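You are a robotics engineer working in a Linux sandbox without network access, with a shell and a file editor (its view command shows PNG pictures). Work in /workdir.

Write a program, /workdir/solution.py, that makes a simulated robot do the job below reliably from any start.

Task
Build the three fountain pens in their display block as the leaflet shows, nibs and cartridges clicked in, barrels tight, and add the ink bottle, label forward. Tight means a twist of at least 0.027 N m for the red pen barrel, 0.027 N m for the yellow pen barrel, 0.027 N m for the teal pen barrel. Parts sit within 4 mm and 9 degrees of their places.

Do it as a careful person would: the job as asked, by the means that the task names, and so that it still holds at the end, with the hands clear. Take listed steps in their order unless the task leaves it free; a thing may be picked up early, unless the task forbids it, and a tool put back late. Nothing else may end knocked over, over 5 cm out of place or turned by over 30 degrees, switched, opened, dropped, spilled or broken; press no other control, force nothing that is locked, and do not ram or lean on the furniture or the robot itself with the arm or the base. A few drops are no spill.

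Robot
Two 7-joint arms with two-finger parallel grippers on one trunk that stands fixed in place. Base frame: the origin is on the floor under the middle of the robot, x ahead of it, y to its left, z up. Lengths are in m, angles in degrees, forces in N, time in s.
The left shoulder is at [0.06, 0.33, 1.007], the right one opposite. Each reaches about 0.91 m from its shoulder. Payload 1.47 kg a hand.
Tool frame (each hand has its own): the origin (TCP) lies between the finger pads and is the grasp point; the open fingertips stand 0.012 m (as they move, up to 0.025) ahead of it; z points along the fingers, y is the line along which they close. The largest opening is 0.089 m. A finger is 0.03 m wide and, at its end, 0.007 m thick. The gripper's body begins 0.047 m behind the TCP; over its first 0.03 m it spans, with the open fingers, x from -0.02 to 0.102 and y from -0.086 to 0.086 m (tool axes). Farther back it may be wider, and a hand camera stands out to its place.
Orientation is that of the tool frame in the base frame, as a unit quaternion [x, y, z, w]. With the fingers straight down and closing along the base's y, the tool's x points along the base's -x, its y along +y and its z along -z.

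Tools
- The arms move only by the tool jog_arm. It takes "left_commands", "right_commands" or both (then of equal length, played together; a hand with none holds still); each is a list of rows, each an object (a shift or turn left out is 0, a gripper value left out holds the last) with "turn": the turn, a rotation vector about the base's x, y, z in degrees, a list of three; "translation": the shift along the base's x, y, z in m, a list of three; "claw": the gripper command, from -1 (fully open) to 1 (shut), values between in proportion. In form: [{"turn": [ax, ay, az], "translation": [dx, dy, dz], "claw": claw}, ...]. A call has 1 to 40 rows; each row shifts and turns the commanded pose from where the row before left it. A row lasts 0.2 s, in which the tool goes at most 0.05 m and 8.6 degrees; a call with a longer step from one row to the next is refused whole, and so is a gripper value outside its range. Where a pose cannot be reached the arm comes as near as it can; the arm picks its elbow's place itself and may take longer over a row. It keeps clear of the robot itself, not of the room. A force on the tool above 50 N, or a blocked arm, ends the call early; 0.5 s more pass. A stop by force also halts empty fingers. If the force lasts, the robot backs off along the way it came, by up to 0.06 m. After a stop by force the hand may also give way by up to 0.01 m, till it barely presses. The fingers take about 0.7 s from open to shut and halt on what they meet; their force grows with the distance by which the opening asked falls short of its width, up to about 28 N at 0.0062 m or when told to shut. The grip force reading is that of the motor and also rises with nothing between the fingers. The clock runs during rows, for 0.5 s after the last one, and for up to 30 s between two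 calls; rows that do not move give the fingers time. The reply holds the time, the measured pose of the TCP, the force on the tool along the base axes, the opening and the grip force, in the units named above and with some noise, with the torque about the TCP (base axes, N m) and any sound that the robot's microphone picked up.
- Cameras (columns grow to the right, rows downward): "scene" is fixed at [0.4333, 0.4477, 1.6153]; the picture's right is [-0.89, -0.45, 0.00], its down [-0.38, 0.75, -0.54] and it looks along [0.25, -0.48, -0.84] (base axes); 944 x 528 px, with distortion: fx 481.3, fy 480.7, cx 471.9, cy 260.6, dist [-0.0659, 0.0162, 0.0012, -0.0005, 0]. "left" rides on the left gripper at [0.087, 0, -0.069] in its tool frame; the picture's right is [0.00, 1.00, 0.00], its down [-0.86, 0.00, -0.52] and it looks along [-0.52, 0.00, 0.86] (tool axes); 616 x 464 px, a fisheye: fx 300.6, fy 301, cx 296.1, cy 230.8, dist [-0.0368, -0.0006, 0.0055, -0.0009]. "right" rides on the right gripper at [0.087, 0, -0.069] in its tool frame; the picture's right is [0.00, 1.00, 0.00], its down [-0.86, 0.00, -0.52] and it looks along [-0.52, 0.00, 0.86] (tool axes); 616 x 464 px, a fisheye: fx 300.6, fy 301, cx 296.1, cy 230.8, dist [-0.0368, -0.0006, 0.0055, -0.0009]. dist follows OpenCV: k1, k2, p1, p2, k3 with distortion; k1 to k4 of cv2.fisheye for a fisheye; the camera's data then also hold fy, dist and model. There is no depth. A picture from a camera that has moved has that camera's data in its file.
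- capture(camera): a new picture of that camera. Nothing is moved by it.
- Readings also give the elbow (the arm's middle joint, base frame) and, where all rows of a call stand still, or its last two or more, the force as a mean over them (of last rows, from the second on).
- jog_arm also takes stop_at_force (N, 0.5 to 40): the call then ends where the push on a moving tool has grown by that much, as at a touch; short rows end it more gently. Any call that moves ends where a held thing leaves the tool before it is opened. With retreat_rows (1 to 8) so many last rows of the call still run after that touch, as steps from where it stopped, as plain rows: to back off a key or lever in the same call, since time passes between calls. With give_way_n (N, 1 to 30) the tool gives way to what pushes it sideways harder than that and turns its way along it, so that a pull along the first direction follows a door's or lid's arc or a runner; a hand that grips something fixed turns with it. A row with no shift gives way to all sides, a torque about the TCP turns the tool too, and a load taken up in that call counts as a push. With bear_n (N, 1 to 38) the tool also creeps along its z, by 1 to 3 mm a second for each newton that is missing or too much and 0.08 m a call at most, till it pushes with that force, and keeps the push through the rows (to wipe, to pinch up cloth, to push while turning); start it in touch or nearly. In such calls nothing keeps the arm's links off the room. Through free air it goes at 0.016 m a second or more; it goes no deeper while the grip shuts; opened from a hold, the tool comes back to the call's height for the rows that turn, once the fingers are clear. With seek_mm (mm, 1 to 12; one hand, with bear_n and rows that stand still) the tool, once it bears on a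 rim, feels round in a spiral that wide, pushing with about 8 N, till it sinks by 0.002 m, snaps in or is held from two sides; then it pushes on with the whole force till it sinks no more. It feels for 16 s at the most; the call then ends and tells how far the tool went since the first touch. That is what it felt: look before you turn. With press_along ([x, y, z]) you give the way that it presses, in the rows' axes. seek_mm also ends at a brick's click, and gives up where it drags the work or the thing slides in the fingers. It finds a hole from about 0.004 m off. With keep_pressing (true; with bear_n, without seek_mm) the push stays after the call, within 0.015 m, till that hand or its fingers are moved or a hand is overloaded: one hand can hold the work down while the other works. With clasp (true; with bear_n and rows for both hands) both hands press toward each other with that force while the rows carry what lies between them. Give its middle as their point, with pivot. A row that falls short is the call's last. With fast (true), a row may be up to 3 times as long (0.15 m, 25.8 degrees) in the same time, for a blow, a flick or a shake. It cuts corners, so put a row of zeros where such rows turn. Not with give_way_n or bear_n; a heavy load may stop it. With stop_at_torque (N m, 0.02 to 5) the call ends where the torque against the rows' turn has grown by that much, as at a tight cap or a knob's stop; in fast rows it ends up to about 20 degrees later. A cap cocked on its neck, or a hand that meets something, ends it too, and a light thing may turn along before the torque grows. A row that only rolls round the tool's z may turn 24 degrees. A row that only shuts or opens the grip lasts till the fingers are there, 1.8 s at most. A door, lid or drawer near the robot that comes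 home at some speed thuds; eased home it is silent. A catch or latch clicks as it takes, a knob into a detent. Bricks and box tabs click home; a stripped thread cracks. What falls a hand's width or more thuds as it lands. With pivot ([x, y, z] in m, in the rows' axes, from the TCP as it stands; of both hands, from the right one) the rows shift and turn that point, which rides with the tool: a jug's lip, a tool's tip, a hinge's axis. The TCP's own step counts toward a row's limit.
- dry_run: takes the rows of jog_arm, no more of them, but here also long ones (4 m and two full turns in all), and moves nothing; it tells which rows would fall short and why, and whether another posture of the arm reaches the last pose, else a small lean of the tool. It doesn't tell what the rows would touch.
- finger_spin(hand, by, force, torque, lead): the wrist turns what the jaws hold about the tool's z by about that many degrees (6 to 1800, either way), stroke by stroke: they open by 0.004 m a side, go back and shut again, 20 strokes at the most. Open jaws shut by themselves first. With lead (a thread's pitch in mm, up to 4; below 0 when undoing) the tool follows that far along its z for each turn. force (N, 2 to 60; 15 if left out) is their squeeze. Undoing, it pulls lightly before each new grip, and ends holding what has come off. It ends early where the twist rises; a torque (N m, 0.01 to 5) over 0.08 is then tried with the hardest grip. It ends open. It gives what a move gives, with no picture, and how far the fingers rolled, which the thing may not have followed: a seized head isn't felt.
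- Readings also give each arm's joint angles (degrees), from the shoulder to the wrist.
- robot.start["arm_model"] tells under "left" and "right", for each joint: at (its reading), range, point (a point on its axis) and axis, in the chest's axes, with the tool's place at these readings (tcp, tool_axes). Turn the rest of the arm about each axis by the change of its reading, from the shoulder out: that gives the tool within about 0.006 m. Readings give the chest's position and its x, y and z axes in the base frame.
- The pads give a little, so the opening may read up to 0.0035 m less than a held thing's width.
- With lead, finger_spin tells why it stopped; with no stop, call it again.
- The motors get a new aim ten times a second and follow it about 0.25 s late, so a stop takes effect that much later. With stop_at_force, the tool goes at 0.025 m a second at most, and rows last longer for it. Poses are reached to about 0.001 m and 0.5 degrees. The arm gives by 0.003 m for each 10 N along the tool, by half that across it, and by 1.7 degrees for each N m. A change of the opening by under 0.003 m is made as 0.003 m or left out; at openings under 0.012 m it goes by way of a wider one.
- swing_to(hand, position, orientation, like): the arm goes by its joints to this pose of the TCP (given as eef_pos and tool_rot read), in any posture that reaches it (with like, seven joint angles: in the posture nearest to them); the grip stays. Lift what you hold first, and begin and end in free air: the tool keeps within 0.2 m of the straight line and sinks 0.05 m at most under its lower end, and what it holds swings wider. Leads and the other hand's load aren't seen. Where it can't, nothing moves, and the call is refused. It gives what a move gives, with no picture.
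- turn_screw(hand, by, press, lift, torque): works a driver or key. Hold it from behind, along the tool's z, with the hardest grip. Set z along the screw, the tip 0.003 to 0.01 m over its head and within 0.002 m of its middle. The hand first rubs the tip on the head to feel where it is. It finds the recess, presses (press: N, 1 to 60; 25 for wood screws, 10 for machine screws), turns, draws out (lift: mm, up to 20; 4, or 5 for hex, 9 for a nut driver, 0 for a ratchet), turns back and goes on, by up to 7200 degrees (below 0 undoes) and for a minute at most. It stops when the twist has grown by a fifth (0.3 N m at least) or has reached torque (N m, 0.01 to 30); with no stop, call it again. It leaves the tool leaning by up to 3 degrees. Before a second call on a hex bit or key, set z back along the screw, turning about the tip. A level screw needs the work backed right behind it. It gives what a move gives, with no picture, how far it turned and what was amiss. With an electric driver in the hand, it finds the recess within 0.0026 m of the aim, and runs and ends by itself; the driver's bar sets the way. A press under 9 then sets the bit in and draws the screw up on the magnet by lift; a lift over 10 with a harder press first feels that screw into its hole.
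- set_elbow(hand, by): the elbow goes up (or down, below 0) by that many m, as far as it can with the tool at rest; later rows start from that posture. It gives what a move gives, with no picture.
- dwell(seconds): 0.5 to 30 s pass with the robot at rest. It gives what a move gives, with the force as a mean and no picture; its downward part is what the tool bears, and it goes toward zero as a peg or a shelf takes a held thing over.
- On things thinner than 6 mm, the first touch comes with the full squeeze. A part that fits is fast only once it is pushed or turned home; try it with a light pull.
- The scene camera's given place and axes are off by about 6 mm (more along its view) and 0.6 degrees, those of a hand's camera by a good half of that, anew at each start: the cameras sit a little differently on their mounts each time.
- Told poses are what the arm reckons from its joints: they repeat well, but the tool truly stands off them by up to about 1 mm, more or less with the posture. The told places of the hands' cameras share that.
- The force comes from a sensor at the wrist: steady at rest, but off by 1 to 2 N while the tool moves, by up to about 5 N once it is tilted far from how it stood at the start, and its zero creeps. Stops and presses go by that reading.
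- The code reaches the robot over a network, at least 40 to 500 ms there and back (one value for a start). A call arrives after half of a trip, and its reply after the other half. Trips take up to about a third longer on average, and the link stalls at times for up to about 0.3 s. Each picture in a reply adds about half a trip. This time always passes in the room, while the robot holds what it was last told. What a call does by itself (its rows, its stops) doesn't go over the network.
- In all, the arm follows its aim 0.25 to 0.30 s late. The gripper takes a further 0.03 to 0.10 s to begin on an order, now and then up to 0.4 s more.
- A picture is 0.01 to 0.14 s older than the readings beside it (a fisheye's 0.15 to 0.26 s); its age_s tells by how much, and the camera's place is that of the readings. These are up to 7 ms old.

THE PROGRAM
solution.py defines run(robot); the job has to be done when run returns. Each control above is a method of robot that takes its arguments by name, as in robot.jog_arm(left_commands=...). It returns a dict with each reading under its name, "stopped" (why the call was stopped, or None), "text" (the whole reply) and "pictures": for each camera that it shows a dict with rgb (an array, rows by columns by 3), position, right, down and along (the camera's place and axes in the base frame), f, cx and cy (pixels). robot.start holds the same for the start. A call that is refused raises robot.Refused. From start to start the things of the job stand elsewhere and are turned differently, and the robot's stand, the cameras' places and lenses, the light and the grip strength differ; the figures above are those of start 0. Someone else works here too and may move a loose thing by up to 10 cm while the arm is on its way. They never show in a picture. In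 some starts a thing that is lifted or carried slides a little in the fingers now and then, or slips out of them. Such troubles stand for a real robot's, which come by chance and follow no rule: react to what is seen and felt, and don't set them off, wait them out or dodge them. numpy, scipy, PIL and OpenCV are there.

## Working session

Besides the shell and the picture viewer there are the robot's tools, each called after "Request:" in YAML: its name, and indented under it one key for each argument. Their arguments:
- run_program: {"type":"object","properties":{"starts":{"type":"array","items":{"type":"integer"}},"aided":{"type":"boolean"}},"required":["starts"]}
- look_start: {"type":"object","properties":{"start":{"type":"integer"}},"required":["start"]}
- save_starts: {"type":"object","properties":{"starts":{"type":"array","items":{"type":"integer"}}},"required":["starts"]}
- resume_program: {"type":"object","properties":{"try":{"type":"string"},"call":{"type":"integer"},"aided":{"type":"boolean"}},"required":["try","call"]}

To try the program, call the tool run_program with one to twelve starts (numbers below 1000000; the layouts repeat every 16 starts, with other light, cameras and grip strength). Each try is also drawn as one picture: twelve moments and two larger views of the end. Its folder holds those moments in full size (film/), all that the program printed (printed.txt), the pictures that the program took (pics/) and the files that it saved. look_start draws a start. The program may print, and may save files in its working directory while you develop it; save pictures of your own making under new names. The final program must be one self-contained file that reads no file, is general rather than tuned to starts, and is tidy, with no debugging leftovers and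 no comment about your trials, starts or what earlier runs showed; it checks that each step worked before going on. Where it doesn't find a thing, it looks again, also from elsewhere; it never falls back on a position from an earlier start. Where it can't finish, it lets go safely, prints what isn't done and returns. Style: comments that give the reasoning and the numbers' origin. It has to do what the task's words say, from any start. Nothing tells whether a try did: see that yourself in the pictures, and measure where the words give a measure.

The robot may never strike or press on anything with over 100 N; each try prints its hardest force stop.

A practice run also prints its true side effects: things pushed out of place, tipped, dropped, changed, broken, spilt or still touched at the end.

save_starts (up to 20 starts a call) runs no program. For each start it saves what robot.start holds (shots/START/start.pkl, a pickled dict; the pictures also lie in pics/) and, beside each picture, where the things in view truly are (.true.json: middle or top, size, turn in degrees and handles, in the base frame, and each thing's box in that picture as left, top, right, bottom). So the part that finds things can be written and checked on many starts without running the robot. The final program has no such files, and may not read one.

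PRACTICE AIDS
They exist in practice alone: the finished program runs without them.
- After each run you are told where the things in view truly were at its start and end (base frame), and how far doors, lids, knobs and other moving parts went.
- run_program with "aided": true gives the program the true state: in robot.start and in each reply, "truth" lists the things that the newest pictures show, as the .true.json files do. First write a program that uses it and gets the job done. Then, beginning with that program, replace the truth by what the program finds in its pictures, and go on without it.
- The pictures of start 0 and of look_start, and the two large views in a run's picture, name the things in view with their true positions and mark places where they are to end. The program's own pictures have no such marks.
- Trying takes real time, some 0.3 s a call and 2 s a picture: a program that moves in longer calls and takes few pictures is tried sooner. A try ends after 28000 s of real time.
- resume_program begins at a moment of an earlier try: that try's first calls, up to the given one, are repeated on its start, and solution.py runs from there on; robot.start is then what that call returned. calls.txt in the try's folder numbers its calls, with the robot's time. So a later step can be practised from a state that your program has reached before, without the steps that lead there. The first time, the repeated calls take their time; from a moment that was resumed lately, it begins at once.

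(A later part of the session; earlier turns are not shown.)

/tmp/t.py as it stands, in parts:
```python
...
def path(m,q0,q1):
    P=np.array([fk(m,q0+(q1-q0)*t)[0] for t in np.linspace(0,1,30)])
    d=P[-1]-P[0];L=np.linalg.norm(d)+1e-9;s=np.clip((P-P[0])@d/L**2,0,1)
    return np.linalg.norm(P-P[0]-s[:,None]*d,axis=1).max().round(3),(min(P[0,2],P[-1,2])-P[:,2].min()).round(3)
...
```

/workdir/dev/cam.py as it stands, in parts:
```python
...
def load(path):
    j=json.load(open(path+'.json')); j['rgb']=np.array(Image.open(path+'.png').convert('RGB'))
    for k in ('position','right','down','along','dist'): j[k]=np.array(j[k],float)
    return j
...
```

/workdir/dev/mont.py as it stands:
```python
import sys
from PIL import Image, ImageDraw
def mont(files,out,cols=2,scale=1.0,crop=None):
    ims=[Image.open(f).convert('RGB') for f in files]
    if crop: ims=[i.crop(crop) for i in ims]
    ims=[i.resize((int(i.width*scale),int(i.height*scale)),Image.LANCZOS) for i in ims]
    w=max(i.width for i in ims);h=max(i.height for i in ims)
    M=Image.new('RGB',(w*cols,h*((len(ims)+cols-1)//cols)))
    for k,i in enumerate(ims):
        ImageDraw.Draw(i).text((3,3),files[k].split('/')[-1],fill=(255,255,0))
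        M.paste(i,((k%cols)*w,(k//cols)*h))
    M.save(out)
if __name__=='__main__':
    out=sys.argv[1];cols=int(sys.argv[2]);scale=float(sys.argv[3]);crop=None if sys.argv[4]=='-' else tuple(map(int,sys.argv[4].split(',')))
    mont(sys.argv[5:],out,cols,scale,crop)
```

```bash
cd /workdir; python - <<'E'
import re,glob
for s in [4,7,8,9,10,11,13,15,16,21,22,28]:
    t=open(f'runs/023_start{s}/printed.txt').read().split('\n')
    cur='';out=[]
    for l in t:
        if not l.startswith('NOTE'): continue
        l=l[5:]
        if l.startswith('====='): cur=l[6:]; continue
        m=re.match(r'held (\S+) (\S+) relaz (\S+) slide (\S+) tilt (\S+) off \[\s*(\S+)\s+(\S+)\s*\] yaw (\S+)',l)
        if m:
            g0,g,ra,sl,ti,ox,oy,yw=map(float,m.groups())
            if abs(sl)>1.3 or ti>1 or abs(ox)>1.6 or abs(oy)>1.6 or (abs(yw)>1 and ('cap' in cur or 'nib' in cur)): out.append(cur+': '+l)
        elif l.startswith(('MOVED','LOST','LATE','EXC','RESYNC','PECK','REFUSED','dropped','click False')) or 'heard' in l or 'reach' in l: out.append(cur+': '+l[:150])
        elif l.startswith('pecks') and int(l.split()[1])>2: out.append(cur+': '+l)
    print('==',s);print('\n'.join('   '+o for o in out[:9]))
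E
```

```text
== 4
   teal pen cap: dropped at 0
   yellow pen barrel: pecks 12
   teal pen barrel: held 0.0156 0.0156 relaz 33 slide 1.4 tilt 0 off [-0.1 -0.1] yaw 16.0
   square ink bottle: MOVED square ink bottle [0.574, -0.187, 0.77] [0.618, -0.053, 0.824] -55.0 -96.0
   square ink bottle: MOVED square ink bottle [0.618, -0.053, 0.824] [0.686, -0.061, 0.78] -96.0 -97.0
== 7
   teal pen cap: dropped at -8
   teal pen cap: dropped at 8
   yellow pen cap: dropped at 4
   red pen cap: dropped at 0
   teal nib unit: held 0.0109 0.0109 relaz -16 slide -0.1 tilt 2 off [1.2 0.7] yaw 1.0
   yellow pen barrel: pecks 3
   square ink bottle: MOVED square ink bottle [0.6, -0.116, 0.77] [0.691, -0.083, 0.825] -96.0 -102.0
   square ink bottle: MOVED square ink bottle [0.691, -0.083, 0.825] [0.759, -0.097, 0.78] -102.0 -102.0
== 8
   red pen cap: dropped at 0
   red pen cap: dropped at -8
   yellow nib unit: held 0.0109 0.0109 relaz -51 slide -0.6 tilt 2 off [0.4 0.1] yaw 0.0
   red pen barrel: pecks 8
   square ink bottle: MOVED square ink bottle [0.56, -0.081, 0.77] [0.667, -0.121, 0.824] -45.0 -67.0
   square ink bottle: MOVED square ink bottle [0.667, -0.121, 0.824] [0.731, -0.092, 0.78] -67.0 -66.0
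== 9
   teal pen cap: dropped at 4
   yellow pen cap: dropped at -4
   red pen barrel: pecks 11
   yellow pen barrel: pecks 17
   square ink bottle: MOVED square ink bottle [0.562, -0.156, 0.77] [0.673, -0.094, 0.824] -38.0 -78.0
   square ink bottle: MOVED square ink bottle [0.673, -0.094, 0.824] [0.741, -0.081, 0.78] -78.0 -78.0
== 10
   red pen cap: dropped at -8
   red pen barrel: pecks 6
   square ink bottle: MOVED square ink bottle [0.55, -0.202, 0.77] [0.535, -0.244, 0.77] -77.0 -75.0
   square ink bottle: MOVED square ink bottle [0.535, -0.244, 0.77] [0.53, -0.26, 0.771] -75.0 -74.0
   square ink bottle: LATE MOVE square ink bottle
   square ink bottle: MOVED square ink bottle [0.53, -0.26, 0.771] [0.617, -0.088, 0.824] -74.0 -97.0
   square ink bottle: MOVED square ink bottle [0.617, -0.088, 0.824] [0.686, -0.097, 0.78] -97.0 -97.0
== 11
   yellow pen cap: dropped at 4
   red pen cap: dropped at -8
   red ink cartridge: pecks 3
   yellow ink cartridge: pecks 3
   yellow pen barrel: pecks 9
   square ink bottle: MOVED square ink bottle [0.572, -0.232, 0.77] [0.541, -0.273, 0.771] -86.0 -88.0
   square ink bottle: MOVED square ink bottle [0.541, -0.273, 0.771] [0.675, -0.098, 0.824] -88.0 -93.0
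   square ink bottle: MOVED square ink bottle [0.675, -0.098, 0.824] [0.745, -0.102, 0.78] -93.0 -93.0
== 13
   teal pen cap: dropped at 8
   yellow pen cap: dropped at -8
   red pen cap: dropped at 0
   yellow nib unit: held 0.011 0.011 relaz -31 slide 0.2 tilt 2 off [0.8 1.1] yaw 0.0
   square ink bottle: MOVED square ink bottle [0.586, -0.099, 0.77] [0.649, -0.107, 0.824] -78.0 -85.0
   square ink bottle: MOVED square ink bottle [0.649, -0.107, 0.824] [0.718, -0.099, 0.78] -85.0 -85.0
== 15
   red pen cap: dropped at 4
   red nib unit: held 0.0108 0.0108 relaz -46 slide -1.1 tilt 3 off [0.2 0.2] yaw -1.0
   yellow pen barrel: held 0.0156 0.0156 relaz 2 slide 1.4 tilt 1 off [0.6 0.4] yaw -15.0
   square ink bottle: MOVED square ink bottle [0.586, -0.255, 0.77] [0.735, -0.116, 0.824] -70.0 -65.0
   square ink bottle: MOVED square ink bottle [0.735, -0.116, 0.824] [0.799, -0.086, 0.78] -65.0 -65.0
== 16
   teal pen cap: dropped at -8
   teal pen cap: dropped at 8
   yellow pen cap: dropped at 4
   square ink bottle: MOVED square ink bottle [0.578, -0.17, 0.77] [0.698, -0.072, 0.824] -58.0 -93.0
   square ink bottle: MOVED square ink bottle [0.698, -0.072, 0.824] [0.768, -0.076, 0.78] -93.0 -93.0
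== 21
   teal pen cap: dropped at 4
   yellow pen cap: dropped at -8
   teal nib unit: held 0.0108 0.0108 relaz -14 slide -1.9 tilt 1 off [-1.8  0.3] yaw 0.0
   square ink bottle: MOVED square ink bottle [0.575, -0.245, 0.77] [0.707, -0.065, 0.824] -49.0 -101.0
   square ink bottle: go 751.2 ['right hand out of reach, approached as far as the arm can: row 3 (row 3: the arm is stretched; short by 0.016 m and 0.0 degrees)']
   square ink bottle: RESYNC go 751.2
   square ink bottle: peck 754.2 ['right hand out of reach, approached as far as the arm can: row 3 (row 3: the arm is stretched; short by 0.032 m and 0.0 degrees)']
   square ink bottle: RESYNC peck 754.2
   square ink bottle: peck 756.5 ['right hand out of reach, approached as far as the arm can: row 3 (row 3: the arm is stretched; short by 0.03 m and 0.0 degrees)']
== 22
   teal pen cap: dropped at -8
   yellow pen cap: dropped at -8
   red pen cap: held 0.0168 0.0168 relaz 3 slide -0.4 tilt 1 off [0.3 1.7] yaw 0.0
   red pen cap: dropped at -4
   red nib unit: held 0.0108 0.0108 relaz 3 slide 0.3 tilt 0 off [-0.2  0.2] yaw -4.0
   red pen barrel: held 0.0156 0.0156 relaz 51 slide -0.1 tilt 3 off [-1.7 -0.7] yaw 67.0
   red pen barrel: PECK FAILED
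   square ink bottle: MOVED square ink bottle [0.57, -0.24, 0.77] [0.669, -0.073, 0.824] -80.0 -113.0
   square ink bottle: MOVED square ink bottle [0.669, -0.073, 0.824] [0.733, -0.101, 0.78] -113.0 -113.0
== 28
   teal pen cap: dropped at 4
   yellow pen cap: dropped at 4
   red pen cap: dropped at 4
   yellow nib unit: held 0.0108 0.0108 relaz -52 slide -1.9 tilt 0 off [0.1 0.2] yaw 0.0
   square ink bottle: MOVED square ink bottle [0.574, -0.195, 0.77] [0.672, -0.114, 0.825] -64.0 -64.0
   square ink bottle: MOVED square ink bottle [0.672, -0.114, 0.825] [0.736, -0.084, 0.78] -64.0 -64.0
```

```bash
cd /workdir; grep -h "^NOTE screwed" runs/023_start*/printed.txt | cut -c14-260 | sed 's/0\.\([0-9]\)/.\1/g; s/, / /g; s/block.*//'
```

```text
left half 48 grip 11.1 [.001 -.0 .032 -.0 -.008 -.011 -.034 .02 .01 -.022 .022 .089] [.818 .898] cap -2.0 nib 2.0 tilt 0 
left half 48 grip 11.1 [-.011 -.021 .012 .01 .011 .028 .033 -.001 .011 .001 -.01 .095] [.818 .898] cap -2.0 nib .0 tilt 0 
right half 48 grip 11.1 [-.061 .021 .048 -.001 -.052 .066 .01 -.008 .088 .003 -.008 .059] [.818 .898] cap -3.0 nib -1.0 tilt 0 
left half 48 grip 1.3 [-.01 .002 .021 .0 -.021 .032 .021 .031 -.018 -.009 .0 .088] [.818 .898] cap -3.0 nib .0 tilt 0 
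left half 48 grip 11.9 [-.043 -.02 -.001 .014 .001 .021 -.01 .0 .0 -.0 -.03 .06] [.818 .898] cap -3.0 nib -4.0 tilt 0 
right half 48 grip 11.0 [.042 .014 .001 -.008 .002 .034 .004 -.011 .02 .001 -.004 .048] [.818 .898] cap -4.0 nib -2.0 tilt 0 
left half 48 grip 1.7 [.011 -.004 .004 .013 -.009 -.009 .011 .002 .001 -.01 .026 .006] [.818 .898] cap 1.0 nib 2.0 tilt 0 
left half 48 grip 9.8 [.014 -.008 -.0 .004 .003 -.009 -.01 -.031 .042 .0 .002 .028] [.818 .898] cap -1.0 nib 1.0 tilt 0 
right half 48 grip 11.2 [.011 -.001 .013 .015 .02 -.001 -.02 .012 .013 -.001 .0 .077] [.818 .898] cap -3.0 nib -5.0 tilt 0 
left half 48 grip 1.3 [.02 -.001 .02 -.022 -.022 -.022 .021 -.001 -.032 -.011 .011 .072] [.818 .898] cap -2.0 nib -6.0 tilt 0 
left half 48 grip 1.5 [.01 .012 -.032 .022 .029 -.02 -.009 -.009 .004 -.042 .009 .104] [.818 .899] cap -2.0 nib -1.0 tilt 3 
right half 44 grip 9.0 [.002 .01 .024 -.011 .011 -.011 -.009 .003 .01 .021 .001 .005 -.015] [.818 .898] cap -2.0 nib -1.0 tilt 0 
left half 48 grip 12.6 [.011 -.021 .022 .0 -.01 .026 .01 .022 .032 .022 .052 .12] [.818 .898] cap -3.0 nib -4.0 tilt 0 
left half 44 grip 13.0 [.001 .031 .003 .001 .002 .001 .023 .043 -.009 -.0 -.0 .023 .107] [.818 .898] cap -3.0 nib -4.0 tilt 0 
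right half 44 grip 11.4 [.005 .018 .001 -.022 -.008 .045 -.021 .024 -.009 -.0 .021 -.008 .086] [.818 .898] cap -4.0 nib -4.0 tilt 0 
left half 40 grip 11.9 [.01 .021 -.001 .0 .016 -.002 .0 .023 .01 -.01 .011 .001 .001 .103 .108] [.818 .898] cap -3.0 nib -4.0 tilt 0 
left half 36 grip 11.0 [.007 .009 .009 .001 -.011 -.004 -.011 .009 -.001 -.003 .017 -.012 .01 .001 .031 .093] [.818 .899] cap -3.0 nib -1.0 tilt 4 
right half 40 grip 11.3 [.001 .035 -.011 -.017 -.007 .013 .002 .007 -.001 .0 .022 -.01 .001 .112 .062] [.818 .898] cap -4.0 nib -6.0 tilt 0 
left half 40 grip 7.0 [.036 .022 .034 .013 .012 -.008 -.018 .001 .021 -.029 -.007 -.01 -.009 .05 .123] [.818 .898] cap -3.0 nib 2.0 tilt 0 
right half 48 grip 8.6 [-.018 .044 -.02 -.002 .002 -.022 -.01 .022 .023 -.021 .002 .107] [.818 .898] cap -4.0 nib -1.0 tilt 0 
left half 48 grip 9.4 [.01 .01 -.021 .011 .011 .001 .021 .02 .011 .001 .0 .081] [.818 .898] cap -4.0 nib -5.0 tilt 0 
left half 48 grip 9.7 [.019 -.001 .002 .002 .075 .01 -.007 .012 .013 .01 .0 .084] [.818 .898] cap -3.0 nib -1.0 tilt 0 
right half 48 grip 9.0 [-.001 .012 .0 -.01 .003 .001 .021 .012 .008 -.0 .023 .098] [.818 .898] cap -2.0 nib -5.0 tilt 0 
left half 48 grip 9.8 [-.01 .021 -.021 -.001 -.022 .021 .02 .01 .012 -.011 -.001 .05] [.818 .898] cap -3.0 nib -4.0 tilt 0 
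left half 48 grip 9.2 [.02 -.011 .01 -.011 .034 -.009 -.01 .032 .0 .011 .02 .092] [.818 .898] cap -3.0 nib -3.0 tilt 0 
right half 48 grip 1.4 [.034 .004 .004 -.01 -.021 .043 -.032 -.009 -.012 -.018 .015 .098] [.818 .898] cap -5.0 nib -3.0 tilt 0 
left half 40 grip 7.6 [-.012 -.01 -.01 .001 -.009 -.02 -.009 -.018 .012 .013 .0 .021 .002 .048 .012] [.818 .898] cap -2.0 nib -5.0 tilt 0 
left half 40 grip 7.1 [.023 .011 .011 .021 .004 .045 .001 -.0 .024 -.018 -.02 -.007 .014 .044 .05] [.818 .898] cap -3.0 nib -5.0 tilt 0 
right half 44 grip 7.1 [.001 .002 -.01 -.017 -.011 .001 .001 -.001 .011 .023 .003 -.007 .016] [.818 .898] cap -2.0 nib -2.0 tilt 0 
left half 48 grip 11.5 [.011 -.001 .021 .011 .009 -.03 .001 -.001 .01 -.02 .003 .011] [.818 .898] cap -2.0 nib .0 tilt 0 
left half 48 grip 11.1 [.0 .022 .021 .031 .002 .003 .02 .011 .001 -.011 -.011 .049] [.818 .898] cap -1.0 nib 2.0 tilt 0 
right half 48 grip 1.3 [.002 -.004 .012 .072 .03 .001 -.01 -.042 -.009 .025 .002 .024] [.818 .899] cap -1.0 nib 1.0 tilt 4 
left half 48 grip 8.6 [.0 -.01 .0 .033 .031 -.002 -.0 .022 -.021 .042 -.021 .102] [.818 .898] cap -2.0 nib -3.0 tilt 0 
left half 48 grip 7.9 [.011 .032 .011 -.001 .042 .032 -.0 .012 -.031 -.0 -.011 .058] [.818 .898] cap -3.0 nib -1.0 tilt 0 
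right half 48 grip 7.8 [.011 -.009 .044 .023 .044 -.007 .033 -.001 -.044 .009 .023 .077] [.818 .898] cap -3.0 nib -5.0 tilt 0 
```

```bash
cd /workdir; f(){ grep -B$3 "^NOTE screwed" runs/023_start$1/printed.txt | awk -v k=$2 -v n=$3 'BEGIN{c=1} /^--/{c++} c==k' | sed -E 's/ q \[[^]]*\]//; s/  +/ /g' | cut -c1-170; echo; }; f 11 2 17; f 22 2 14;  f 15 1 14
```

```text
--
stroke l 619.7 p [0.7508 0.0123 0.862 ] e [ 0.3 -0.7 -0.2] er [ 0.1 -0.1 0.2] F [ 0.1 -0.2 -0.5] M [-0.04 -0.05 0.03] g 0.0156 10.3 
open l 621.6 p [0.7513 0.013 0.8623] e [0.7 0. 0.1] er [ 0.1 -0.1 -0.1] F [ 0.1 -0.1 -0.2] M [-0.01 -0.03 0.03] g 0.0281 0.1 
back l 625.1 p [0.751 0.0126 0.862 ] e [ 0.5 -0.4 -0.2] er [0.1 0.2 0.1] F [-0.2 -0.4 -0.2] M [ 0.06 -0.05 0.07] g 0.0281 0.1 
stroke l 630.0 p [0.7507 0.0128 0.8618] e [ 0.1 -0.2 0.1] er [-0.1 -0.1 -0.1] F [ 0.3 -0.4 -0.4] M [-0.01 -0.01 0.02] g 0.016 11.0 
open l 631.9 p [0.7507 0.0128 0.8618] e [ 0.2 -0.2 0.1] er [-0.1 -0.2 -0.1] F [ 0.2 -0.2 -0.4] M [ 0. -0.02 0.02] g 0.0285 0.0 
back l 635.2 p [0.7507 0.0128 0.862 ] e [ 0.2 -0.1 0.3] er [-0.3 -0.2 -0.3] F [-0.2 -0.3 -0.1] M [ 0.04 -0.04 0.05] g 0.0285 0.0 
stroke l 639.7 p [0.7505 0.0129 0.8616] e [-0.1 -0.1 0.3] er [ 0.1 -0.2 0. ] F [ 0.3 -0.5 -0.5] M [-0.06 0.01 -0.01] g 0.016 10.8 
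open l 641.6 p [0.7505 0.0129 0.8616] e [-0.1 -0.1 0.3] er [ 0.1 -0.2 0. ] F [ 0.2 -0.4 -0.4] M [ 0.02 -0.01 0.02] g 0.0285 0.1 
back l 645.1 p [0.7503 0.0127 0.8606] e [-0.2 -0.2 -0.7] er [ 0.1 0. -0.1] F [-0.3 -0.5 -0.7] M [ 0.08 -0.09 0.07] g 0.0285 0.1 
stroke l 649.6 p [0.7509 0.0132 0.8613] e [0.3 0.2 0.4] er [ 0.1 -0.3 0.2] F [-0.1 0.4 1.4] M [-0.09 0.02 0.1 ] g 0.016 11.9 
unwind l 651.3 p [0.7507 0.0128 0.8613] e [ 0.1 -0.1 0.4] er [-0.2 -0.1 -0.1] F [ 0. -0.3 0.2] M [-0.1 -0.02 0.02] g 0.016 10.9 
open l 653.2 p [0.7507 0.0131 0.8608] e [ 0.1 0.2 -0.1] er [-0.2 -0.1 -0.1] F [ 0.1 -0.2 -0.3] M [-0.01 -0.02 0.04] g 0.0285 0.1 
go l 655.3 p [0.7515 0.0149 0.8618] e [0.9 1.9 0.9] er [ 0.3 0.2 -0. ] F [ 0.4 0. -0.4] M [ 0.02 -0.02 0.04] g 0.0285 0.1 
over l 657.4 p [0.696 0.0371 0.9199] e [-0.1 -0.9 -0.1] er [ 0.1 -0.2 -0.1] F [ 0. -0.4 0. ] M [ 0.05 -0.04 0.09] g 0.0285 0.0 
 T yellow pen barrel [0.749, 0.013, 0.858] -73.0 0 [0.818, 0.898] rel [ 53. -24.1 -61.9]
 T yellow pen cap [0.748, 0.013, 0.781] -96.0 0 [0.75, 0.812] rel [ 52. -24.1 -138.9]
 T pen display block [0.749, -0.017, 0.756] -93.0 0 [0.74, 0.772] rel [ 53. -54.1 -163.9]
NOTE screwed left half 48 grip 11.9 [-0.043, -0.02, -0.001, 0.014, 0.001, 0.021, -0.01, 0.0, 0.0, -0.0, -0.03, 0.06] [0.818, 0.898] cap -3.0 nib -4.0 tilt 0 block [0.749,

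--
stroke r 644.8 p [ 0.7552 -0.0499 0.8615] e [-0.1 -0.3 -0.3] er [0.4 0. 0.1] F [ 1. -0.2 1.4] M [ 0.05 0.15 -0.04] g 0.0156 7.1 
open r 646.4 p [ 0.7552 -0.0499 0.8615] e [-0.1 -0.3 -0.3] er [0.4 0. 0.1] F [ 0.7 -0.3 1.3] M [ 0.08 0.18 -0.02] g 0.0281 0.0 
back r 649.6 p [ 0.7557 -0.0502 0.8608] e [ 0.4 -0.6 -0.9] er [-0.2 -0. -0.2] F [0.5 0. 0.5] M [-0.06 0.05 0.04] g 0.0281 0.0 
stroke r 653.8 p [ 0.7556 -0.0493 0.861 ] e [ 0.3 0.3 -0.3] er [ 0.3 0. -0. ] F [ 0.5 -0.5 1. ] M [ 0.02 0.16 -0.02] g 0.0156 5.4 
open r 655.5 p [ 0.7556 -0.0494 0.861 ] e [ 0.3 0.2 -0.3] er [ 0.2 0. -0.1] F [ 0.3 -0.1 0.8] M [ 0.05 0.1 -0.02] g 0.0283 0.0 
back r 658.7 p [ 0.755 -0.0499 0.862 ] e [-0.3 -0.3 0.7] er [0. 0.1 0.1] F [ 0. -0.1 0.8] M [-0.06 0.02 0.01] g 0.0283 0.0 
stroke r 663.4 p [ 0.7553 -0.0501 0.8611] e [-0. -0.5 0.2] er [ 0.2 -0.3 0.1] F [ 0.1 -1. 3.3] M [-0.02 0.07 0.06] g 0.0161 8.6 
unwind r 664.8 p [ 0.7551 -0.0493 0.8611] e [-0.2 0.3 0.2] er [0.1 0. 0. ] F [ 0.3 -0.6 1.5] M [0.1 0.13 0.04] g 0.0161 8.8 
open r 666.4 p [ 0.7552 -0.0494 0.8609] e [-0.1 0.2 -0. ] er [0.1 0. 0. ] F [0.5 0.1 0.7] M [ 0.02 0.11 -0.04] g 0.0283 0.1 
go r 668.7 p [ 0.755 -0.0488 0.8605] e [-0.3 0.8 -0.4] er [ 0.4 0.3 -0.1] F [-0.1 0.2 0.3] M [-0.03 0.01 -0.03] g 0.0283 0.1 
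over r 671.2 p [ 0.7001 -0.0715 0.9211] e [0.5 0.5 1.1] er [ 0.3 0.1 -0.1] F [ 0.5 -0.2 0.9] M [-0.01 0.13 0.04] g 0.0283 0.1 
 T teal pen barrel [0.754, -0.049, 0.858] -56.0 0 [0.818, 0.898] rel [ 53.9 22.5 -63.1]
 T teal pen cap [0.753, -0.049, 0.781] -117.0 0 [0.75, 0.812] rel [ 52.9 22.5 -140.1]
 T pen display block [0.767, -0.022, 0.756] -113.0 0 [0.74, 0.772] rel [ 66.9 49.5 -165.1]
NOTE screwed right half 48 grip 8.6 [-0.018, 0.044, -0.02, -0.002, 0.002, -0.022, -0.01, 0.022, 0.023, -0.021, 0.002, 0.107] [0.818, 0.898] cap -4.0 nib -1.0 tilt 0 block

stroke l 345.2 p [0.7239 0.0718 0.8615] e [-0.1 -0.7 -0.3] er [ 0.2 0.2 -0. ] F [ 0. -0.5 0.5] M [-0.04 0. 0.02] g 0.0161 10.8 
open l 346.8 p [0.7239 0.0721 0.8612] e [-0.1 -0.4 -0.6] er [ 0.2 0.2 -0. ] F [-0.2 -0.4 -0.2] M [ 0.02 -0.01 0.03] g 0.0283 0.0 
back l 349.8 p [0.7238 0.0722 0.8619] e [-0.2 -0.3 0.2] er [-0.3 -0.3 -0. ] F [-0.1 -0.2 0.2] M [-0.01 0.01 0.01] g 0.0283 0.1 
stroke l 354.0 p [0.7238 0.0722 0.8609] e [-0.2 -0.4 -0.4] er [ 0. -0.1 -0.2] F [ 0. -0.7 0.2] M [-0.06 0.01 0.03] g 0.0156 8.6 
open l 356.0 p [0.7238 0.0722 0.8609] e [-0.2 -0.4 -0.4] er [ 0. -0.1 -0.2] F [-0.1 0. 0. ] M [0.01 0.02 0.02] g 0.0281 0.1 
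back l 359.1 p [0.7239 0.0717 0.8607] e [-0. -0.8 -0.6] er [-0.1 -0.1 0.1] F [-0.3 -0.1 0.1] M [-0.03 -0.01 -0.02] g 0.0281 0.1 
stroke l 363.5 p [0.7236 0.0718 0.8613] e [-0.4 -0.7 0.4] er [ 0.2 0.2 -0.3] F [-0.2 -0.8 2.5] M [-0.07 0. 0.09] g 0.0156 10.3 
unwind l 364.9 p [0.7234 0.0727 0.8612] e [-0.6 0.2 0.3] er [-0.1 -0.1 -0.4] F [0. 0. 2.2] M [-0.05 0.03 0. ] g 0.0156 9.8 
open l 366.5 p [0.7242 0.0725 0.8609] e [ 0.2 -0. 0. ] er [-0.1 -0.1 -0.4] F [-0.2 0.1 -0.1] M [-0.02 0. 0.02] g 0.0281 0.0 
go l 368.3 p [0.7241 0.0744 0.8608] e [ 0.1 1.9 -0.1] er [-0.1 -0.1 -0.3] F [ 0.1 0.2 -0.3] M [-0.04 -0.02 0. ] g 0.0281 0.0 
over l 370.8 p [0.6692 0.0928 0.9202] e [ 1.2 -1.4 0.2] er [ 0.1 -0. -0.4] F [-0.1 0.1 -0.2] M [-0.03 -0.02 0. ] g 0.0281 0.0 
 T red pen barrel [0.724, 0.072, 0.858] -83.0 0 [0.818, 0.898] rel [ 54.8 -20.8 -62.2]
 T red pen cap [0.723, 0.072, 0.781] -67.0 0 [0.75, 0.812] rel [ 53.8 -20.8 -139.2]
 T pen display block [0.762, -0.009, 0.756] -65.0 0 [0.74, 0.772] rel [ 92.8 -101.8 -164.2]
NOTE screwed left half 48 grip 10.3 [0.02, -0.001, 0.02, -0.022, -0.022, -0.022, 0.021, -0.001, -0.032, -0.011, 0.011, 0.072] [0.818, 0.898] cap -2.0 nib -6.0 tilt 0 bloc
```

```bash
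cd /workdir; f(){ grep -B$3 "^NOTE screwed" runs/023_start$1/printed.txt | grep -v '^--' | awk -v k=$2 -v n=$3 'NR>(k-1)*(n+1) && NR<=k*(n+1)' | sed -E 's/ q \[[^]]*\]//; s/  +/ /g; s/ er \[[^]]*\]//' | cut -c1-150; echo; }; f 13 1 11; f 15 2 8;  f 8 3 8; f 21 2 8; f 15 3 8
```

```text
stroke l 364.1 p [0.7036 0.0747 0.8619] e [0.4 0.1 0.6] F [-0.5 -1. 2.7] M [-0.04 0.06 0.01] g 0.0156 8.2 
open l 365.7 p [0.7029 0.0747 0.8612] e [-0.3 0.1 -0.1] F [ 0.1 -0.1 0.3] M [ 0.04 0.02 -0.01] g 0.0281 0.1 
back l 368.7 p [0.703 0.075 0.8616] e [-0.1 0.4 0.3] F [ 0.2 -0.4 0.2] M [0.03 0.04 0.02] g 0.0281 0.0 
stroke l 372.9 p [0.7037 0.0749 0.8622] e [0.6 0.2 1.3] F [0.5 0.5 2.5] M [ 0.06 -0.01 0.01] g 0.0156 10.7 
unwind l 374.2 p [0.7032 0.0748 0.8621] e [0.1 0.1 1.2] F [0.4 0.3 2.8] M [ 0.02 0.03 -0.03] g 0.0156 10.4 
open l 375.8 p [0.7034 0.0747 0.861 ] e [0.3 0. 0.1] F [ 0.2 -0.3 0.2] M [0.06 0.01 0. ] g 0.0281 0.0 
go l 377.8 p [0.7041 0.075 0.8611] e [0.9 0.3 0.2] F [0.5 0.1 0. ] M [ 0. 0.06 -0.05] g 0.0281 0.0 
over l 379.4 p [0.6468 0.0966 0.9199] e [-0.6 -0.2 -0.1] F [ 1. -0.2 0. ] M [ 0.03 0.1 -0.03] g 0.0281 0.0 
 T red pen barrel [0.702, 0.075, 0.858] -51.0 0 [0.818, 0.898] rel [ 55.2 -21.6 -61.9]
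 T red pen cap [0.701, 0.075, 0.781] -84.0 0 [0.75, 0.812] rel [ 54.2 -21.6 -138.9]
 T pen display block [0.711, -0.015, 0.756] -85.0 0 [0.74, 0.772] rel [ 64.2 -111.6 -163.9]
NOTE screwed left half 48 grip 10.7 [0.011, -0.004, 0.004, 0.013, -0.009, -0.009, 0.011, 0.002, 0.001, -0.01, 0.026, 0.006] [0.818, 0.898] cap 1.0 nib

stroke l 508.7 p [0.7495 0.0189 0.8613] e [0.2 0.7 0.4] F [-0.6 0.4 2. ] M [-0.01 0.03 0.1 ] g 0.0156 10.5 
unwind l 510.1 p [0.749 0.0182 0.8614] e [-0.3 0.1 0.5] F [-0.1 0.4 2.4] M [0. 0.01 0.01] g 0.0156 10.4 
open l 511.8 p [0.749 0.0183 0.8603] e [-0.3 0.2 -0.6] F [ 0.2 -0.1 0.1] M [0.02 0.05 0. ] g 0.0281 0.0 
go l 513.7 p [0.7488 0.0174 0.8605] e [-0.5 -0.8 -0.4] F [-0.2 -0.4 0.1] M [0.02 0.02 0.03] g 0.0281 0.1 
over l 515.4 p [0.694 0.0426 0.9199] e [-0.7 -0.4 -0.1] F [-0.1 0. -0.3] M [-0.03 0. 0.02] g 0.0281 0.1 
 T yellow pen barrel [0.751, 0.014, 0.858] -80.0 3 [0.818, 0.899] rel [ 57. -28.6 -61.9]
 T yellow pen cap [0.747, 0.017, 0.781] -67.0 3 [0.75, 0.813] rel [ 53. -25.6 -138.9]
 T pen display block [0.762, -0.009, 0.756] -65.0 0 [0.74, 0.772] rel [ 68. -51.6 -163.9]
NOTE screwed left half 48 grip 10.5 [0.01, 0.012, -0.032, 0.022, 0.029, -0.02, -0.009, -0.009, 0.004, -0.042, 0.009, 0.104] [0.818, 0.899] cap -2.0 ni

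stroke r 665.7 p [ 0.7081 -0.042 0.861 ] e [-0.1 0.4 0.1] F [1. 0.8 1.7] M [0. 0.01 0.01] g 0.0155 10.3 
unwind r 667.1 p [ 0.708 -0.0421 0.8611] e [-0.2 0.3 0.2] F [0.6 0.3 2.3] M [ 0. 0.02 -0.02] g 0.0155 10.8 
open r 668.7 p [ 0.7079 -0.0424 0.8606] e [-0.3 -0. -0.3] F [ 0.7 0. -0.3] M [-0.01 0.06 -0.02] g 0.0281 0.0 
go r 670.5 p [ 0.7077 -0.0407 0.8602] e [-0.5 1.7 -0.7] F [ 0.7 0.6 -0.2] M [-0.03 0.07 0. ] g 0.0281 0.0 
over r 672.1 p [ 0.6532 -0.0678 0.9193] e [-0.1 -1. -0.7] F [0.9 0.4 0. ] M [-0.05 0.13 0. ] g 0.0281 0.1 
 T teal pen barrel [0.713, -0.044, 0.858] -93.0 4 [0.818, 0.899] rel [ 59.8 23.8 -61.3]
 T teal pen cap [0.707, -0.043, 0.781] -67.0 4 [0.75, 0.813] rel [ 53.8 24.8 -138.3]
 T pen display block [0.696, -0.015, 0.756] -66.0 0 [0.74, 0.772] rel [ 42.8 52.8 -163.3]
NOTE screwed right half 48 grip 10.3 [0.002, -0.004, 0.012, 0.072, 0.03, 0.001, -0.01, -0.042, -0.009, 0.025, 0.002, 0.024] [0.818, 0.899] cap -1.0 ni

stroke l 569.2 p [0.7987 0.0336 0.8614] e [0.5 0.3 0.6] F [0.5 1.2 2.8] M [ 0.15 -0.03 0.09] g 0.0161 11.0 
unwind l 570.6 p [0.7977 0.0322 0.8613] e [-0.6 -1.2 0.5] F [ 0.1 -0.2 3.6] M [ 0.06 0.01 -0.01] g 0.0161 10.9 
open l 572.2 p [0.7978 0.033 0.8605] e [-0.5 -0.4 -0.3] F [-0.1 0.1 1. ] M [ 0.09 0.05 -0.01] g 0.0283 0.0 
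go l 574.4 p [0.798 0.0334 0.8612] e [-0.3 0.1 0.4] F [ 0. -0.1 1. ] M [0.06 0.1 0. ] g 0.0283 0.0 
over l 576.8 p [0.7427 0.0548 0.9201] e [ 0.1 -0.9 0.1] F [ 0. -0.1 1. ] M [0.07 0.1 0. ] g 0.0283 0.0 
 T yellow pen barrel [0.8, 0.028, 0.858] -78.0 4 [0.818, 0.899] rel [ 57.3 -26.8 -62.1]
 T yellow pen cap [0.797, 0.033, 0.781] -105.0 4 [0.75, 0.813] rel [ 54.3 -21.8 -139.1]
 T pen display block [0.792, 0.004, 0.756] -102.0 0 [0.74, 0.772] rel [ 49.3 -50.8 -164.1]
NOTE screwed left half 36 grip 11.0 [0.007, 0.009, 0.009, 0.001, -0.011, -0.004, -0.011, 0.009, -0.001, -0.003, 0.017, -0.012, 0.01, 0.001, 0.031, 0.0

stroke r 650.7 p [ 0.775 -0.037 0.8607] e [ 0.3 -0.8 -0.2] F [0.8 0.4 0.1] M [-0.01 0.03 0.01] g 0.0161 9.0 
unwind r 652.1 p [ 0.7747 -0.0364 0.8607] e [ 0.1 -0.3 -0.2] F [ 0.4 -0.1 0.4] M [0.03 0.03 0.01] g 0.0161 9.2 
open r 653.7 p [ 0.7747 -0.0364 0.8607] e [ 0.1 -0.3 -0.2] F [ 0.4 -0.2 0.3] M [0.04 0.05 0.02] g 0.0283 0.0 
go r 655.4 p [ 0.7747 -0.0376 0.8602] e [-0. -1.5 -0.7] F [ 0.1 -0.7 0.5] M [0.07 0.05 0.08] g 0.0283 0.1 
over r 657.2 p [ 0.7193 -0.0593 0.9197] e [ 0.1 -0.3 -0.3] F [0.3 0.2 0.2] M [0.02 0.04 0.02] g 0.0283 0.1 
 T teal pen barrel [0.774, -0.036, 0.858] -98.0 0 [0.818, 0.898] rel [ 54.7 23.3 -61.7]
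 T teal pen cap [0.773, -0.037, 0.781] -67.0 0 [0.75, 0.812] rel [ 53.7 22.3 -138.7]
 T pen display block [0.762, -0.009, 0.756] -65.0 0 [0.74, 0.772] rel [ 42.7 50.3 -163.7]
NOTE screwed right half 44 grip 9.0 [0.002, 0.01, 0.024, -0.011, 0.011, -0.011, -0.009, 0.003, 0.01, 0.021, 0.001, 0.005, -0.015] [0.818, 0.898] cap -
```

```bash
cd /workdir; python - <<'E'
import pickle,re
for s in [10,11,13,15,16,21,22,28,4,7,8,9]:
    L=pickle.load(open(f'runs/023_start{s}/log.pkl','rb'))
    tw=[l for l in open(f'runs/023_start{s}/printed.txt') if l.startswith('NOTE screwed')]
    D={l['label']:l for l in L};k=0;o=[]
    for c in ('red','yellow','teal'):
        n=c+' pen barrel'
        if 'screwed '+n not in D: continue
        a=D['screw '+n]['truth'];b=D['screwed '+n]['truth']
        r0=a[n]['yaw']-a[c+' nib unit']['yaw'];r1=b[n]['yaw']-b[c+' nib unit']['yaw']
        v=eval(re.search(r'\[.*?\]',tw[k]).group());h=int(tw[k].split()[4]);k+=1
        o.append(f"{c} left {(r1-r0+180)%360-180:4.0f} of {len(v)*2*h-1080:3d} tw {v[-1]:.2f} seen {int(c+' nib unit' in D['screwed '+n]['seen'])}")
    print(s,' | '.join(o))
E
```

```text
10 red left    0 of  72 tw 0.09 seen 1 | yellow left    0 of  72 tw 0.10 seen 1 | teal left    0 of  72 tw 0.06 seen 1
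11 red left    0 of  72 tw 0.09 seen 1 | yellow left    0 of  72 tw 0.06 seen 1 | teal left    0 of  72 tw 0.05 seen 1
13 red left    1 of  72 tw 0.01 seen 1 | yellow left    0 of  72 tw 0.03 seen 1 | teal left    1 of  72 tw 0.08 seen 1
15 red left    0 of  72 tw 0.07 seen 1 | yellow left   -1 of  72 tw 0.10 seen 1 | teal left    0 of  64 tw -0.01 seen 1
16 red left    0 of  72 tw 0.12 seen 1 | yellow left    0 of  64 tw 0.11 seen 1 | teal left   -1 of  64 tw 0.09 seen 1
21 red left    0 of 120 tw 0.11 seen 1 | yellow left    0 of  72 tw 0.09 seen 1 | teal left    0 of 120 tw 0.06 seen 1
22 yellow left    0 of 120 tw 0.12 seen 1 | teal left    0 of  72 tw 0.11 seen 1
28 red left    0 of  72 tw 0.08 seen 1 | yellow left   -3 of  72 tw 0.08 seen 0 | teal left    0 of  72 tw 0.10 seen 1
4 red left   -1 of  72 tw 0.05 seen 1 | yellow left    0 of  72 tw 0.09 seen 1 | teal left    0 of  72 tw 0.10 seen 1
7 red left    0 of 120 tw 0.01 seen 1 | yellow left    0 of 120 tw 0.05 seen 1 | teal left    0 of  64 tw 0.02 seen 1
8 red left   -1 of  72 tw 0.01 seen 1 | yellow left   -1 of  72 tw 0.05 seen 1 | teal left   -1 of  72 tw 0.02 seen 1
9 red left    0 of  72 tw 0.10 seen 1 | yellow left    0 of  72 tw 0.06 seen 1 | teal left   -2 of  72 tw 0.08 seen 1
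```

```bash
cd /workdir; grep -A14 "===== square" runs/023_start10/printed.txt | sed -E 's/  +/ /g; s/ er \[[^]]*\]//; s/ M \[[^]]*\]//' | cut -c1-170; grep -A8 "===== square" runs/023_start11/printed.txt | sed -E 's/  +/ /g; s/ er \[[^]]*\]//; s/ M \[[^]]*\]//' | cut -c1-170;  grep -A75 "===== red pen barrel" runs/023_start22/printed.txt | sed -E 's/  +/ /g; s/ er \[[^]]*\]//; s/ M \[[^]]*\]//; s/ q \[[^]]*\]//' | cut -c1-150 | grep -v "^peck" | head -24
```

```text
NOTE ===== square ink bottle
over r 753.8 p [ 0.5206 -0.2084 0.8498] e [-0.1 0.4 -0.2] F [0.3 0.4 0.1] g 0.0599 0.1 q [-48 -1 63 141 1 19 1] 
NOTE MOVED square ink bottle [0.55, -0.202, 0.77] [0.535, -0.244, 0.77] -77.0 -75.0
 T square ink bottle [0.535, -0.244, 0.77] -75.0 0 [0.74, 0.801] rel [ 14.4 -35.6 -79.8]
over r 757.5 p [ 0.5352 -0.244 0.8101] e [ 0.2 -0. 0.1] F [ 0.5 0.5 -0.3] g 0.0599 0.1 q [-56 36 76 154 39 -42 -56] 
NOTE MOVED square ink bottle [0.535, -0.244, 0.77] [0.53, -0.26, 0.771] -75.0 -74.0
 T square ink bottle [0.53, -0.26, 0.771] -74.0 0 [0.74, 0.801] rel [ -5.2 -16. -39.1]
NOTE LATE MOVE square ink bottle
over r 760.2 p [ 0.5297 -0.2597 0.8102] e [-0.3 0.3 0.2] F [ 0.7 0.5 -0.1] g 0.0599 0.1 q [-62 36 78 156 36 -40 -58] 
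feel r 762.9 p [ 0.5294 -0.2599 0.7659] e [-0.5 -0. -0.1] F [0.7 0.6 0. ] g 0.0599 0.0 q [-54 48 67 154 29 -49 -60] 
grip r 764.8 p [ 0.5292 -0.2599 0.766 ] e [-0.7 0.1 -0. ] F [1. 0.5 0.1] g 0.0347 27.6 q [-54 48 67 154 29 -49 -60] 
over r 767.3 p [ 0.6161 -0.0875 0.8202] e [-0. 0.4 0.2] F [ 1. 0.7 -1. ] g 0.0347 27.7 q [ 0 52 55 104 74 -64 -64] 
NOTE MOVED square ink bottle [0.53, -0.26, 0.771] [0.617, -0.088, 0.824] -74.0 -97.0
 T square ink bottle [0.617, -0.088, 0.824] -97.0 0 [0.794, 0.855] rel [ 0.9 -0.5 3.8]
NOTE held 0.0347 hold 0.026210026374932083 tilt 0 off [ 0.9 -0.5]
NOTE ===== square ink bottle
over r 826.2 p [ 0.5424 -0.2341 0.8489] e [ 0.3 -0. -1.1] F [0. 0.1 0.3] g 0.0605 0.0 q [-36 4 47 138 -14 20 19] 
NOTE MOVED square ink bottle [0.572, -0.232, 0.77] [0.541, -0.273, 0.771] -86.0 -88.0
 T square ink bottle [0.541, -0.273, 0.771] -88.0 0 [0.74, 0.801] rel [ -1.4 -38.9 -77.9]
over r 829.5 p [ 0.5414 -0.2733 0.8104] e [ 0.4 -0.3 0.4] F [0.2 0.6 0. ] g 0.0605 0.1 q [-111 -28 111 156 -28 -38 43] 
 T square ink bottle [0.541, -0.273, 0.771] -88.0 0 [0.74, 0.801] rel [ -0.4 0.3 -39.4]
feel r 832.8 p [ 0.5409 -0.273 0.7658] e [-0.2 0.1 -0.2] F [0.1 0.7 0. ] g 0.0605 0.0 q [-119 -40 121 154 -24 -48 47] 
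grip r 834.1 p [ 0.5411 -0.2731 0.7658] e [-0. 0. -0.2] F [ 0.2 0.7 -0.1] g 0.0347 27.1 q [-119 -40 121 153 -25 -47 47] 
over r 836.8 p [ 0.6755 -0.0984 0.8195] e [ 0.9 -0.2 -0.5] F [ 0.1 0.8 -0.4] g 0.0347 27.6 q [-116 -39 133 118 -19 -6 57] 
NOTE ===== red pen barrel
pose (np.float64(27.772555576280112), np.float64(4.924339961453145), 38)
over r 286.7 p [ 0.6984 -0.2756 0.8451] e [ 0.1 -0.6 0.1] F [0.8 0.2 0.9] g 0.03 0.1 
 T red pen barrel [0.768, -0.269, 0.785] -68.0 0 [0.745, 0.825] rel [ 69.6 6.6 -60.1]
over r 288.3 p [ 0.7681 -0.269 0.8311] e [ 0.1 -0. 0.1] F [ 0.6 -0.2 1. ] g 0.03 0.0 
 T red pen barrel [0.768, -0.269, 0.785] -68.0 0 [0.745, 0.825] rel [ -0.1 0. -46.1]
feel r 290.7 p [ 0.7684 -0.2689 0.7929] e [ 0.4 0.1 -0.1] F [0.4 0.3 0.5] g 0.03 0.0 
grip r 291.9 p [ 0.7684 -0.2687 0.7929] e [ 0.4 0.3 -0.1] F [ 0.6 -0.1 1. ] g 0.0156 26.8 
over r 296.2 p [0.7407 0.0287 0.916 ] e [0.5 0.4 0. ] F [0.7 0.2 0.6] g 0.0156 27.3 
 T red pen barrel [0.739, 0.028, 0.908] -46.0 3 [0.868, 0.949] rel [-1.7 -0.7 -8. ]
NOTE held 0.0156 0.0156 relaz 51 slide -0.1 tilt 3 off [-1.7 -0.7] yaw 67.0
go r 297.8 p [0.8035 0.0619 0.9161] e [-0.4 0.4 0.1] F [0.2 0. 0.4] g 0.0156 27.4 
feel r 300.8 p [0.8039 0.0616 0.8767] e [ 0.1 -0.1 6.7] F [ 0.5 -0.3 1.5] g 0.0156 26.5 STOP 
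feel r 303.2 p [0.8033 0.0607 0.8768] e [-0.3 0.1 6.8] F [ 0.7 -0.1 1.1] g 0.0156 26.5 STOP 
feel r 305.7 p [0.8048 0.0614 0.8767] e [0.1 0.2 6.7] F [ 0.5 -0.1 1.1] g 0.0156 27.0 STOP 
feel r 308.1 p [0.8028 0.0623 0.8766] e [-0.5 0.2 6.6] F [0.4 0.1 1.1] g 0.0156 27.0 STOP 
feel r 310.7 p [0.8045 0.0628 0.8769] e [0.5 0.5 6.9] F [ 0.2 -0.2 1.3] g 0.0156 27.1 STOP 
feel r 313.1 p [0.804 0.0605 0.8769] e [-0.2 -0. 6.9] F [0.5 0.3 1. ] g 0.0156 26.6 STOP 
feel r 315.5 p [0.8039 0.0621 0.8769] e [ 0.2 -0.1 6.9] F [0.7 0. 1.1] g 0.0156 27.2 STOP 
feel r 318.0 p [0.8024 0.062 0.8766] e [-0.4 0.7 6.6] F [0.2 0.1 1.4] g 0.0156 27.0 STOP 
feel r 320.4 p [0.8027 0.062 0.8767] e [-0.1 0.6 6.7] F [0.5 0.2 1. ] g 0.0156 26.8 STOP 
feel r 323.0 p [0.8052 0.0608 0.8769] e [0.3 0.2 6.9] F [0.3 0.2 1.3] g 0.0156 27.4 STOP 
feel r 325.5 p [0.8025 0.0613 0.8766] e [-0.3 0.5 6.6] F [ 0.6 -0.2 1.3] g 0.0156 26.8 STOP 
feel r 328.0 p [0.8047 0.0622 0.8768] e [-0.3 0.2 6.8] F [0.4 0.3 1.3] g 0.0156 27.1 STOP 
```

```bash
cd /workdir; for s in 21 4 7 8 9 13 15 16 22 28; do echo S$s $(grep -A22 "===== square" runs/023_start$s/printed.txt | grep -E "^(over|feel)" | head -5 | sed -E 's/.* q (\[[^]]*\]).*/\1/; s/  +/ /g'); done; python - <<'E'
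import pickle,numpy as np
d=pickle.load(open('/workdir/shots/0/start.pkl','rb'))
m=d['arm_model']['right'];print(m['range'])
E
cat dev/ik.py | head -60
```

```text
S21 [ 17 5 -12 133 26 28 -57] [ 11 11 -6 134 100 26 -127] [ 13 18 -9 133 110 28 -138] [ 45 60 -18 56 149 -39 -109] [ 34 75 0 30 138 -49 -113]
S4 [-60 17 73 133 -20 24 -9] [-42 27 48 146 -19 -22 -19] [-32 34 38 144 -15 -29 -25] [ 41 40 5 98 102 -38 -66] [ 33 52 9 78 106 -37 -80]
S7 [ -3 16 29 120 -33 33 56] [ 12 20 13 123 -101 24 121] [ 12 26 13 122 -110 26 130] [ 14 34 14 102 -84 31 106] [ 13 48 11 86 -83 29 101]
S8 [-41 22 66 128 -26 27 -3] [-21 27 38 140 -26 -22 -10] [-13 34 30 139 -22 -28 -16] [ 5 29 14 125 0 -18 -9] [ 11 44 9 107 1 -15 -10]
S9 [-62 26 76 131 -25 29 -21] [-57 40 62 141 -30 -8 -30] [-48 43 51 140 -30 -15 -33] [ 36 32 -7 118 39 -16 -23] [ 33 47 -8 100 37 -12 -21]
S13 [-20 16 45 124 -33 28 37] [ -2 20 24 123 -124 14 125] [ -4 27 26 122 -133 19 132] [ 0 27 21 114 -107 16 110] [ 1 40 19 98 -100 16 100]
S15 [-63 12 69 135 -15 22 -4] [-36 22 40 148 -7 -27 -17] [-30 31 33 146 -4 -34 -23] [ 4 38 17 108 10 -10 -22] [ 11 54 11 87 9 -4 -21]
S16 [-48 13 63 133 -14 23 -8] [-32 25 44 145 -8 -24 -21] [-25 33 36 143 -6 -31 -26] [ 77 57 -55 103 65 8 -7] [ 64 69 -51 86 64 11 -5]
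S22 [-43 3 53 139 -5 20 4] [ 22 16 -15 151 -7 -32 8] [ 21 26 -13 149 -7 -40 10] [ 89 70 -71 104 51 25 32] [ 75 75 -64 92 51 22 31]
S28 [-57 12 69 135 -16 22 -2] [-28 22 37 148 -8 -28 -16] [-21 31 31 146 -4 -35 -21] [ 0 31 22 123 8 -17 -21] [ 8 46 15 104 9 -13 -22]
[[-175.0, 175.0], [-116.0, 118.0], [-175.0, 175.0], [-3.0, 181.0], [-175.0, 175.0], [-95.0, 178.0], [-175.0, 175.0]]
import sys; sys.path.insert(0,'dev')
from kin import *
from lib import ori
from scipy.optimize import least_squares
def ik(m,p,R,like,w=1e-3):
    def f(q):
        P,M,_,_=fk(m,q); return np.r_[(P-p)*100,Rot.from_matrix(M@R.as_matrix().T).as_rotvec()*10,w*(q-like)]
    return least_squares(f,np.array(like,float)).x
def path(m,q0,q1):
    P=np.array([fk(m,q0+(q1-q0)*t)[0] for t in np.linspace(0,1,30)])
    d=P[-1]-P[0];L=np.linalg.norm(d)+1e-9;s=np.clip((P-P[0])@d/L**2,0,1)
    return np.linalg.norm(P-P[0]-s[:,None]*d,axis=1).max().round(3),(min(P[0,2],P[-1,2])-P[:,2].min()).round(3)
if __name__=='__main__':
  for h,sg in (('left',1),('right',-1)):
    m=d['arm_model'][h]
    for p,R in (([0.6,sg*0.25,0.95],ori(-sg*10,45)),([0.56,sg*0.28,1.02],ori(-sg*5,20))):
        q=ik(m,np.array(p),R,[10,10,0,90,0,45,0]);print(h,q.round(1))
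        print([path(m,np.array(pickle.load(open(f'shots/{s}/start.pkl','rb'))[h+'_joint angles']),q) for s in range(16)].__repr__().replace('np.float64',''))
```

```bash
cd /workdir; cat > dev/data.py <<'E'
import numpy as np, pickle, glob, os, sys
sys.path.insert(0,'/workdir/dev')
import cam
def looks(run):
    L=pickle.load(open(run+'/log.pkl','rb'))
    f=sorted(x[:-4] for x in glob.glob(run+'/pics/*.png') if not os.path.basename(x).startswith('000') and 'scene' not in x)
    assert len(f)==len(L),(run,len(f),len(L))
    for l,p in zip(L,f): l['path']=p
    return L
RUNS=sorted(glob.glob('/workdir/runs/022_*')+glob.glob('/workdir/runs/023_*'))
def find(run,label,k=0): return [l for l in looks(run) if l['label']==label][k]
E
python - <<'E'
import sys;sys.path.insert(0,'dev')
from data import *
from mont import mont
fs=[]
for r in RUNS[4:]:
    L=looks(r);fs+=[L[0]['path']+'.png',L[1]['path']+'.png']
mont(fs,'pics/m1.png',6,0.52)
E
```

```text
(no output)
```

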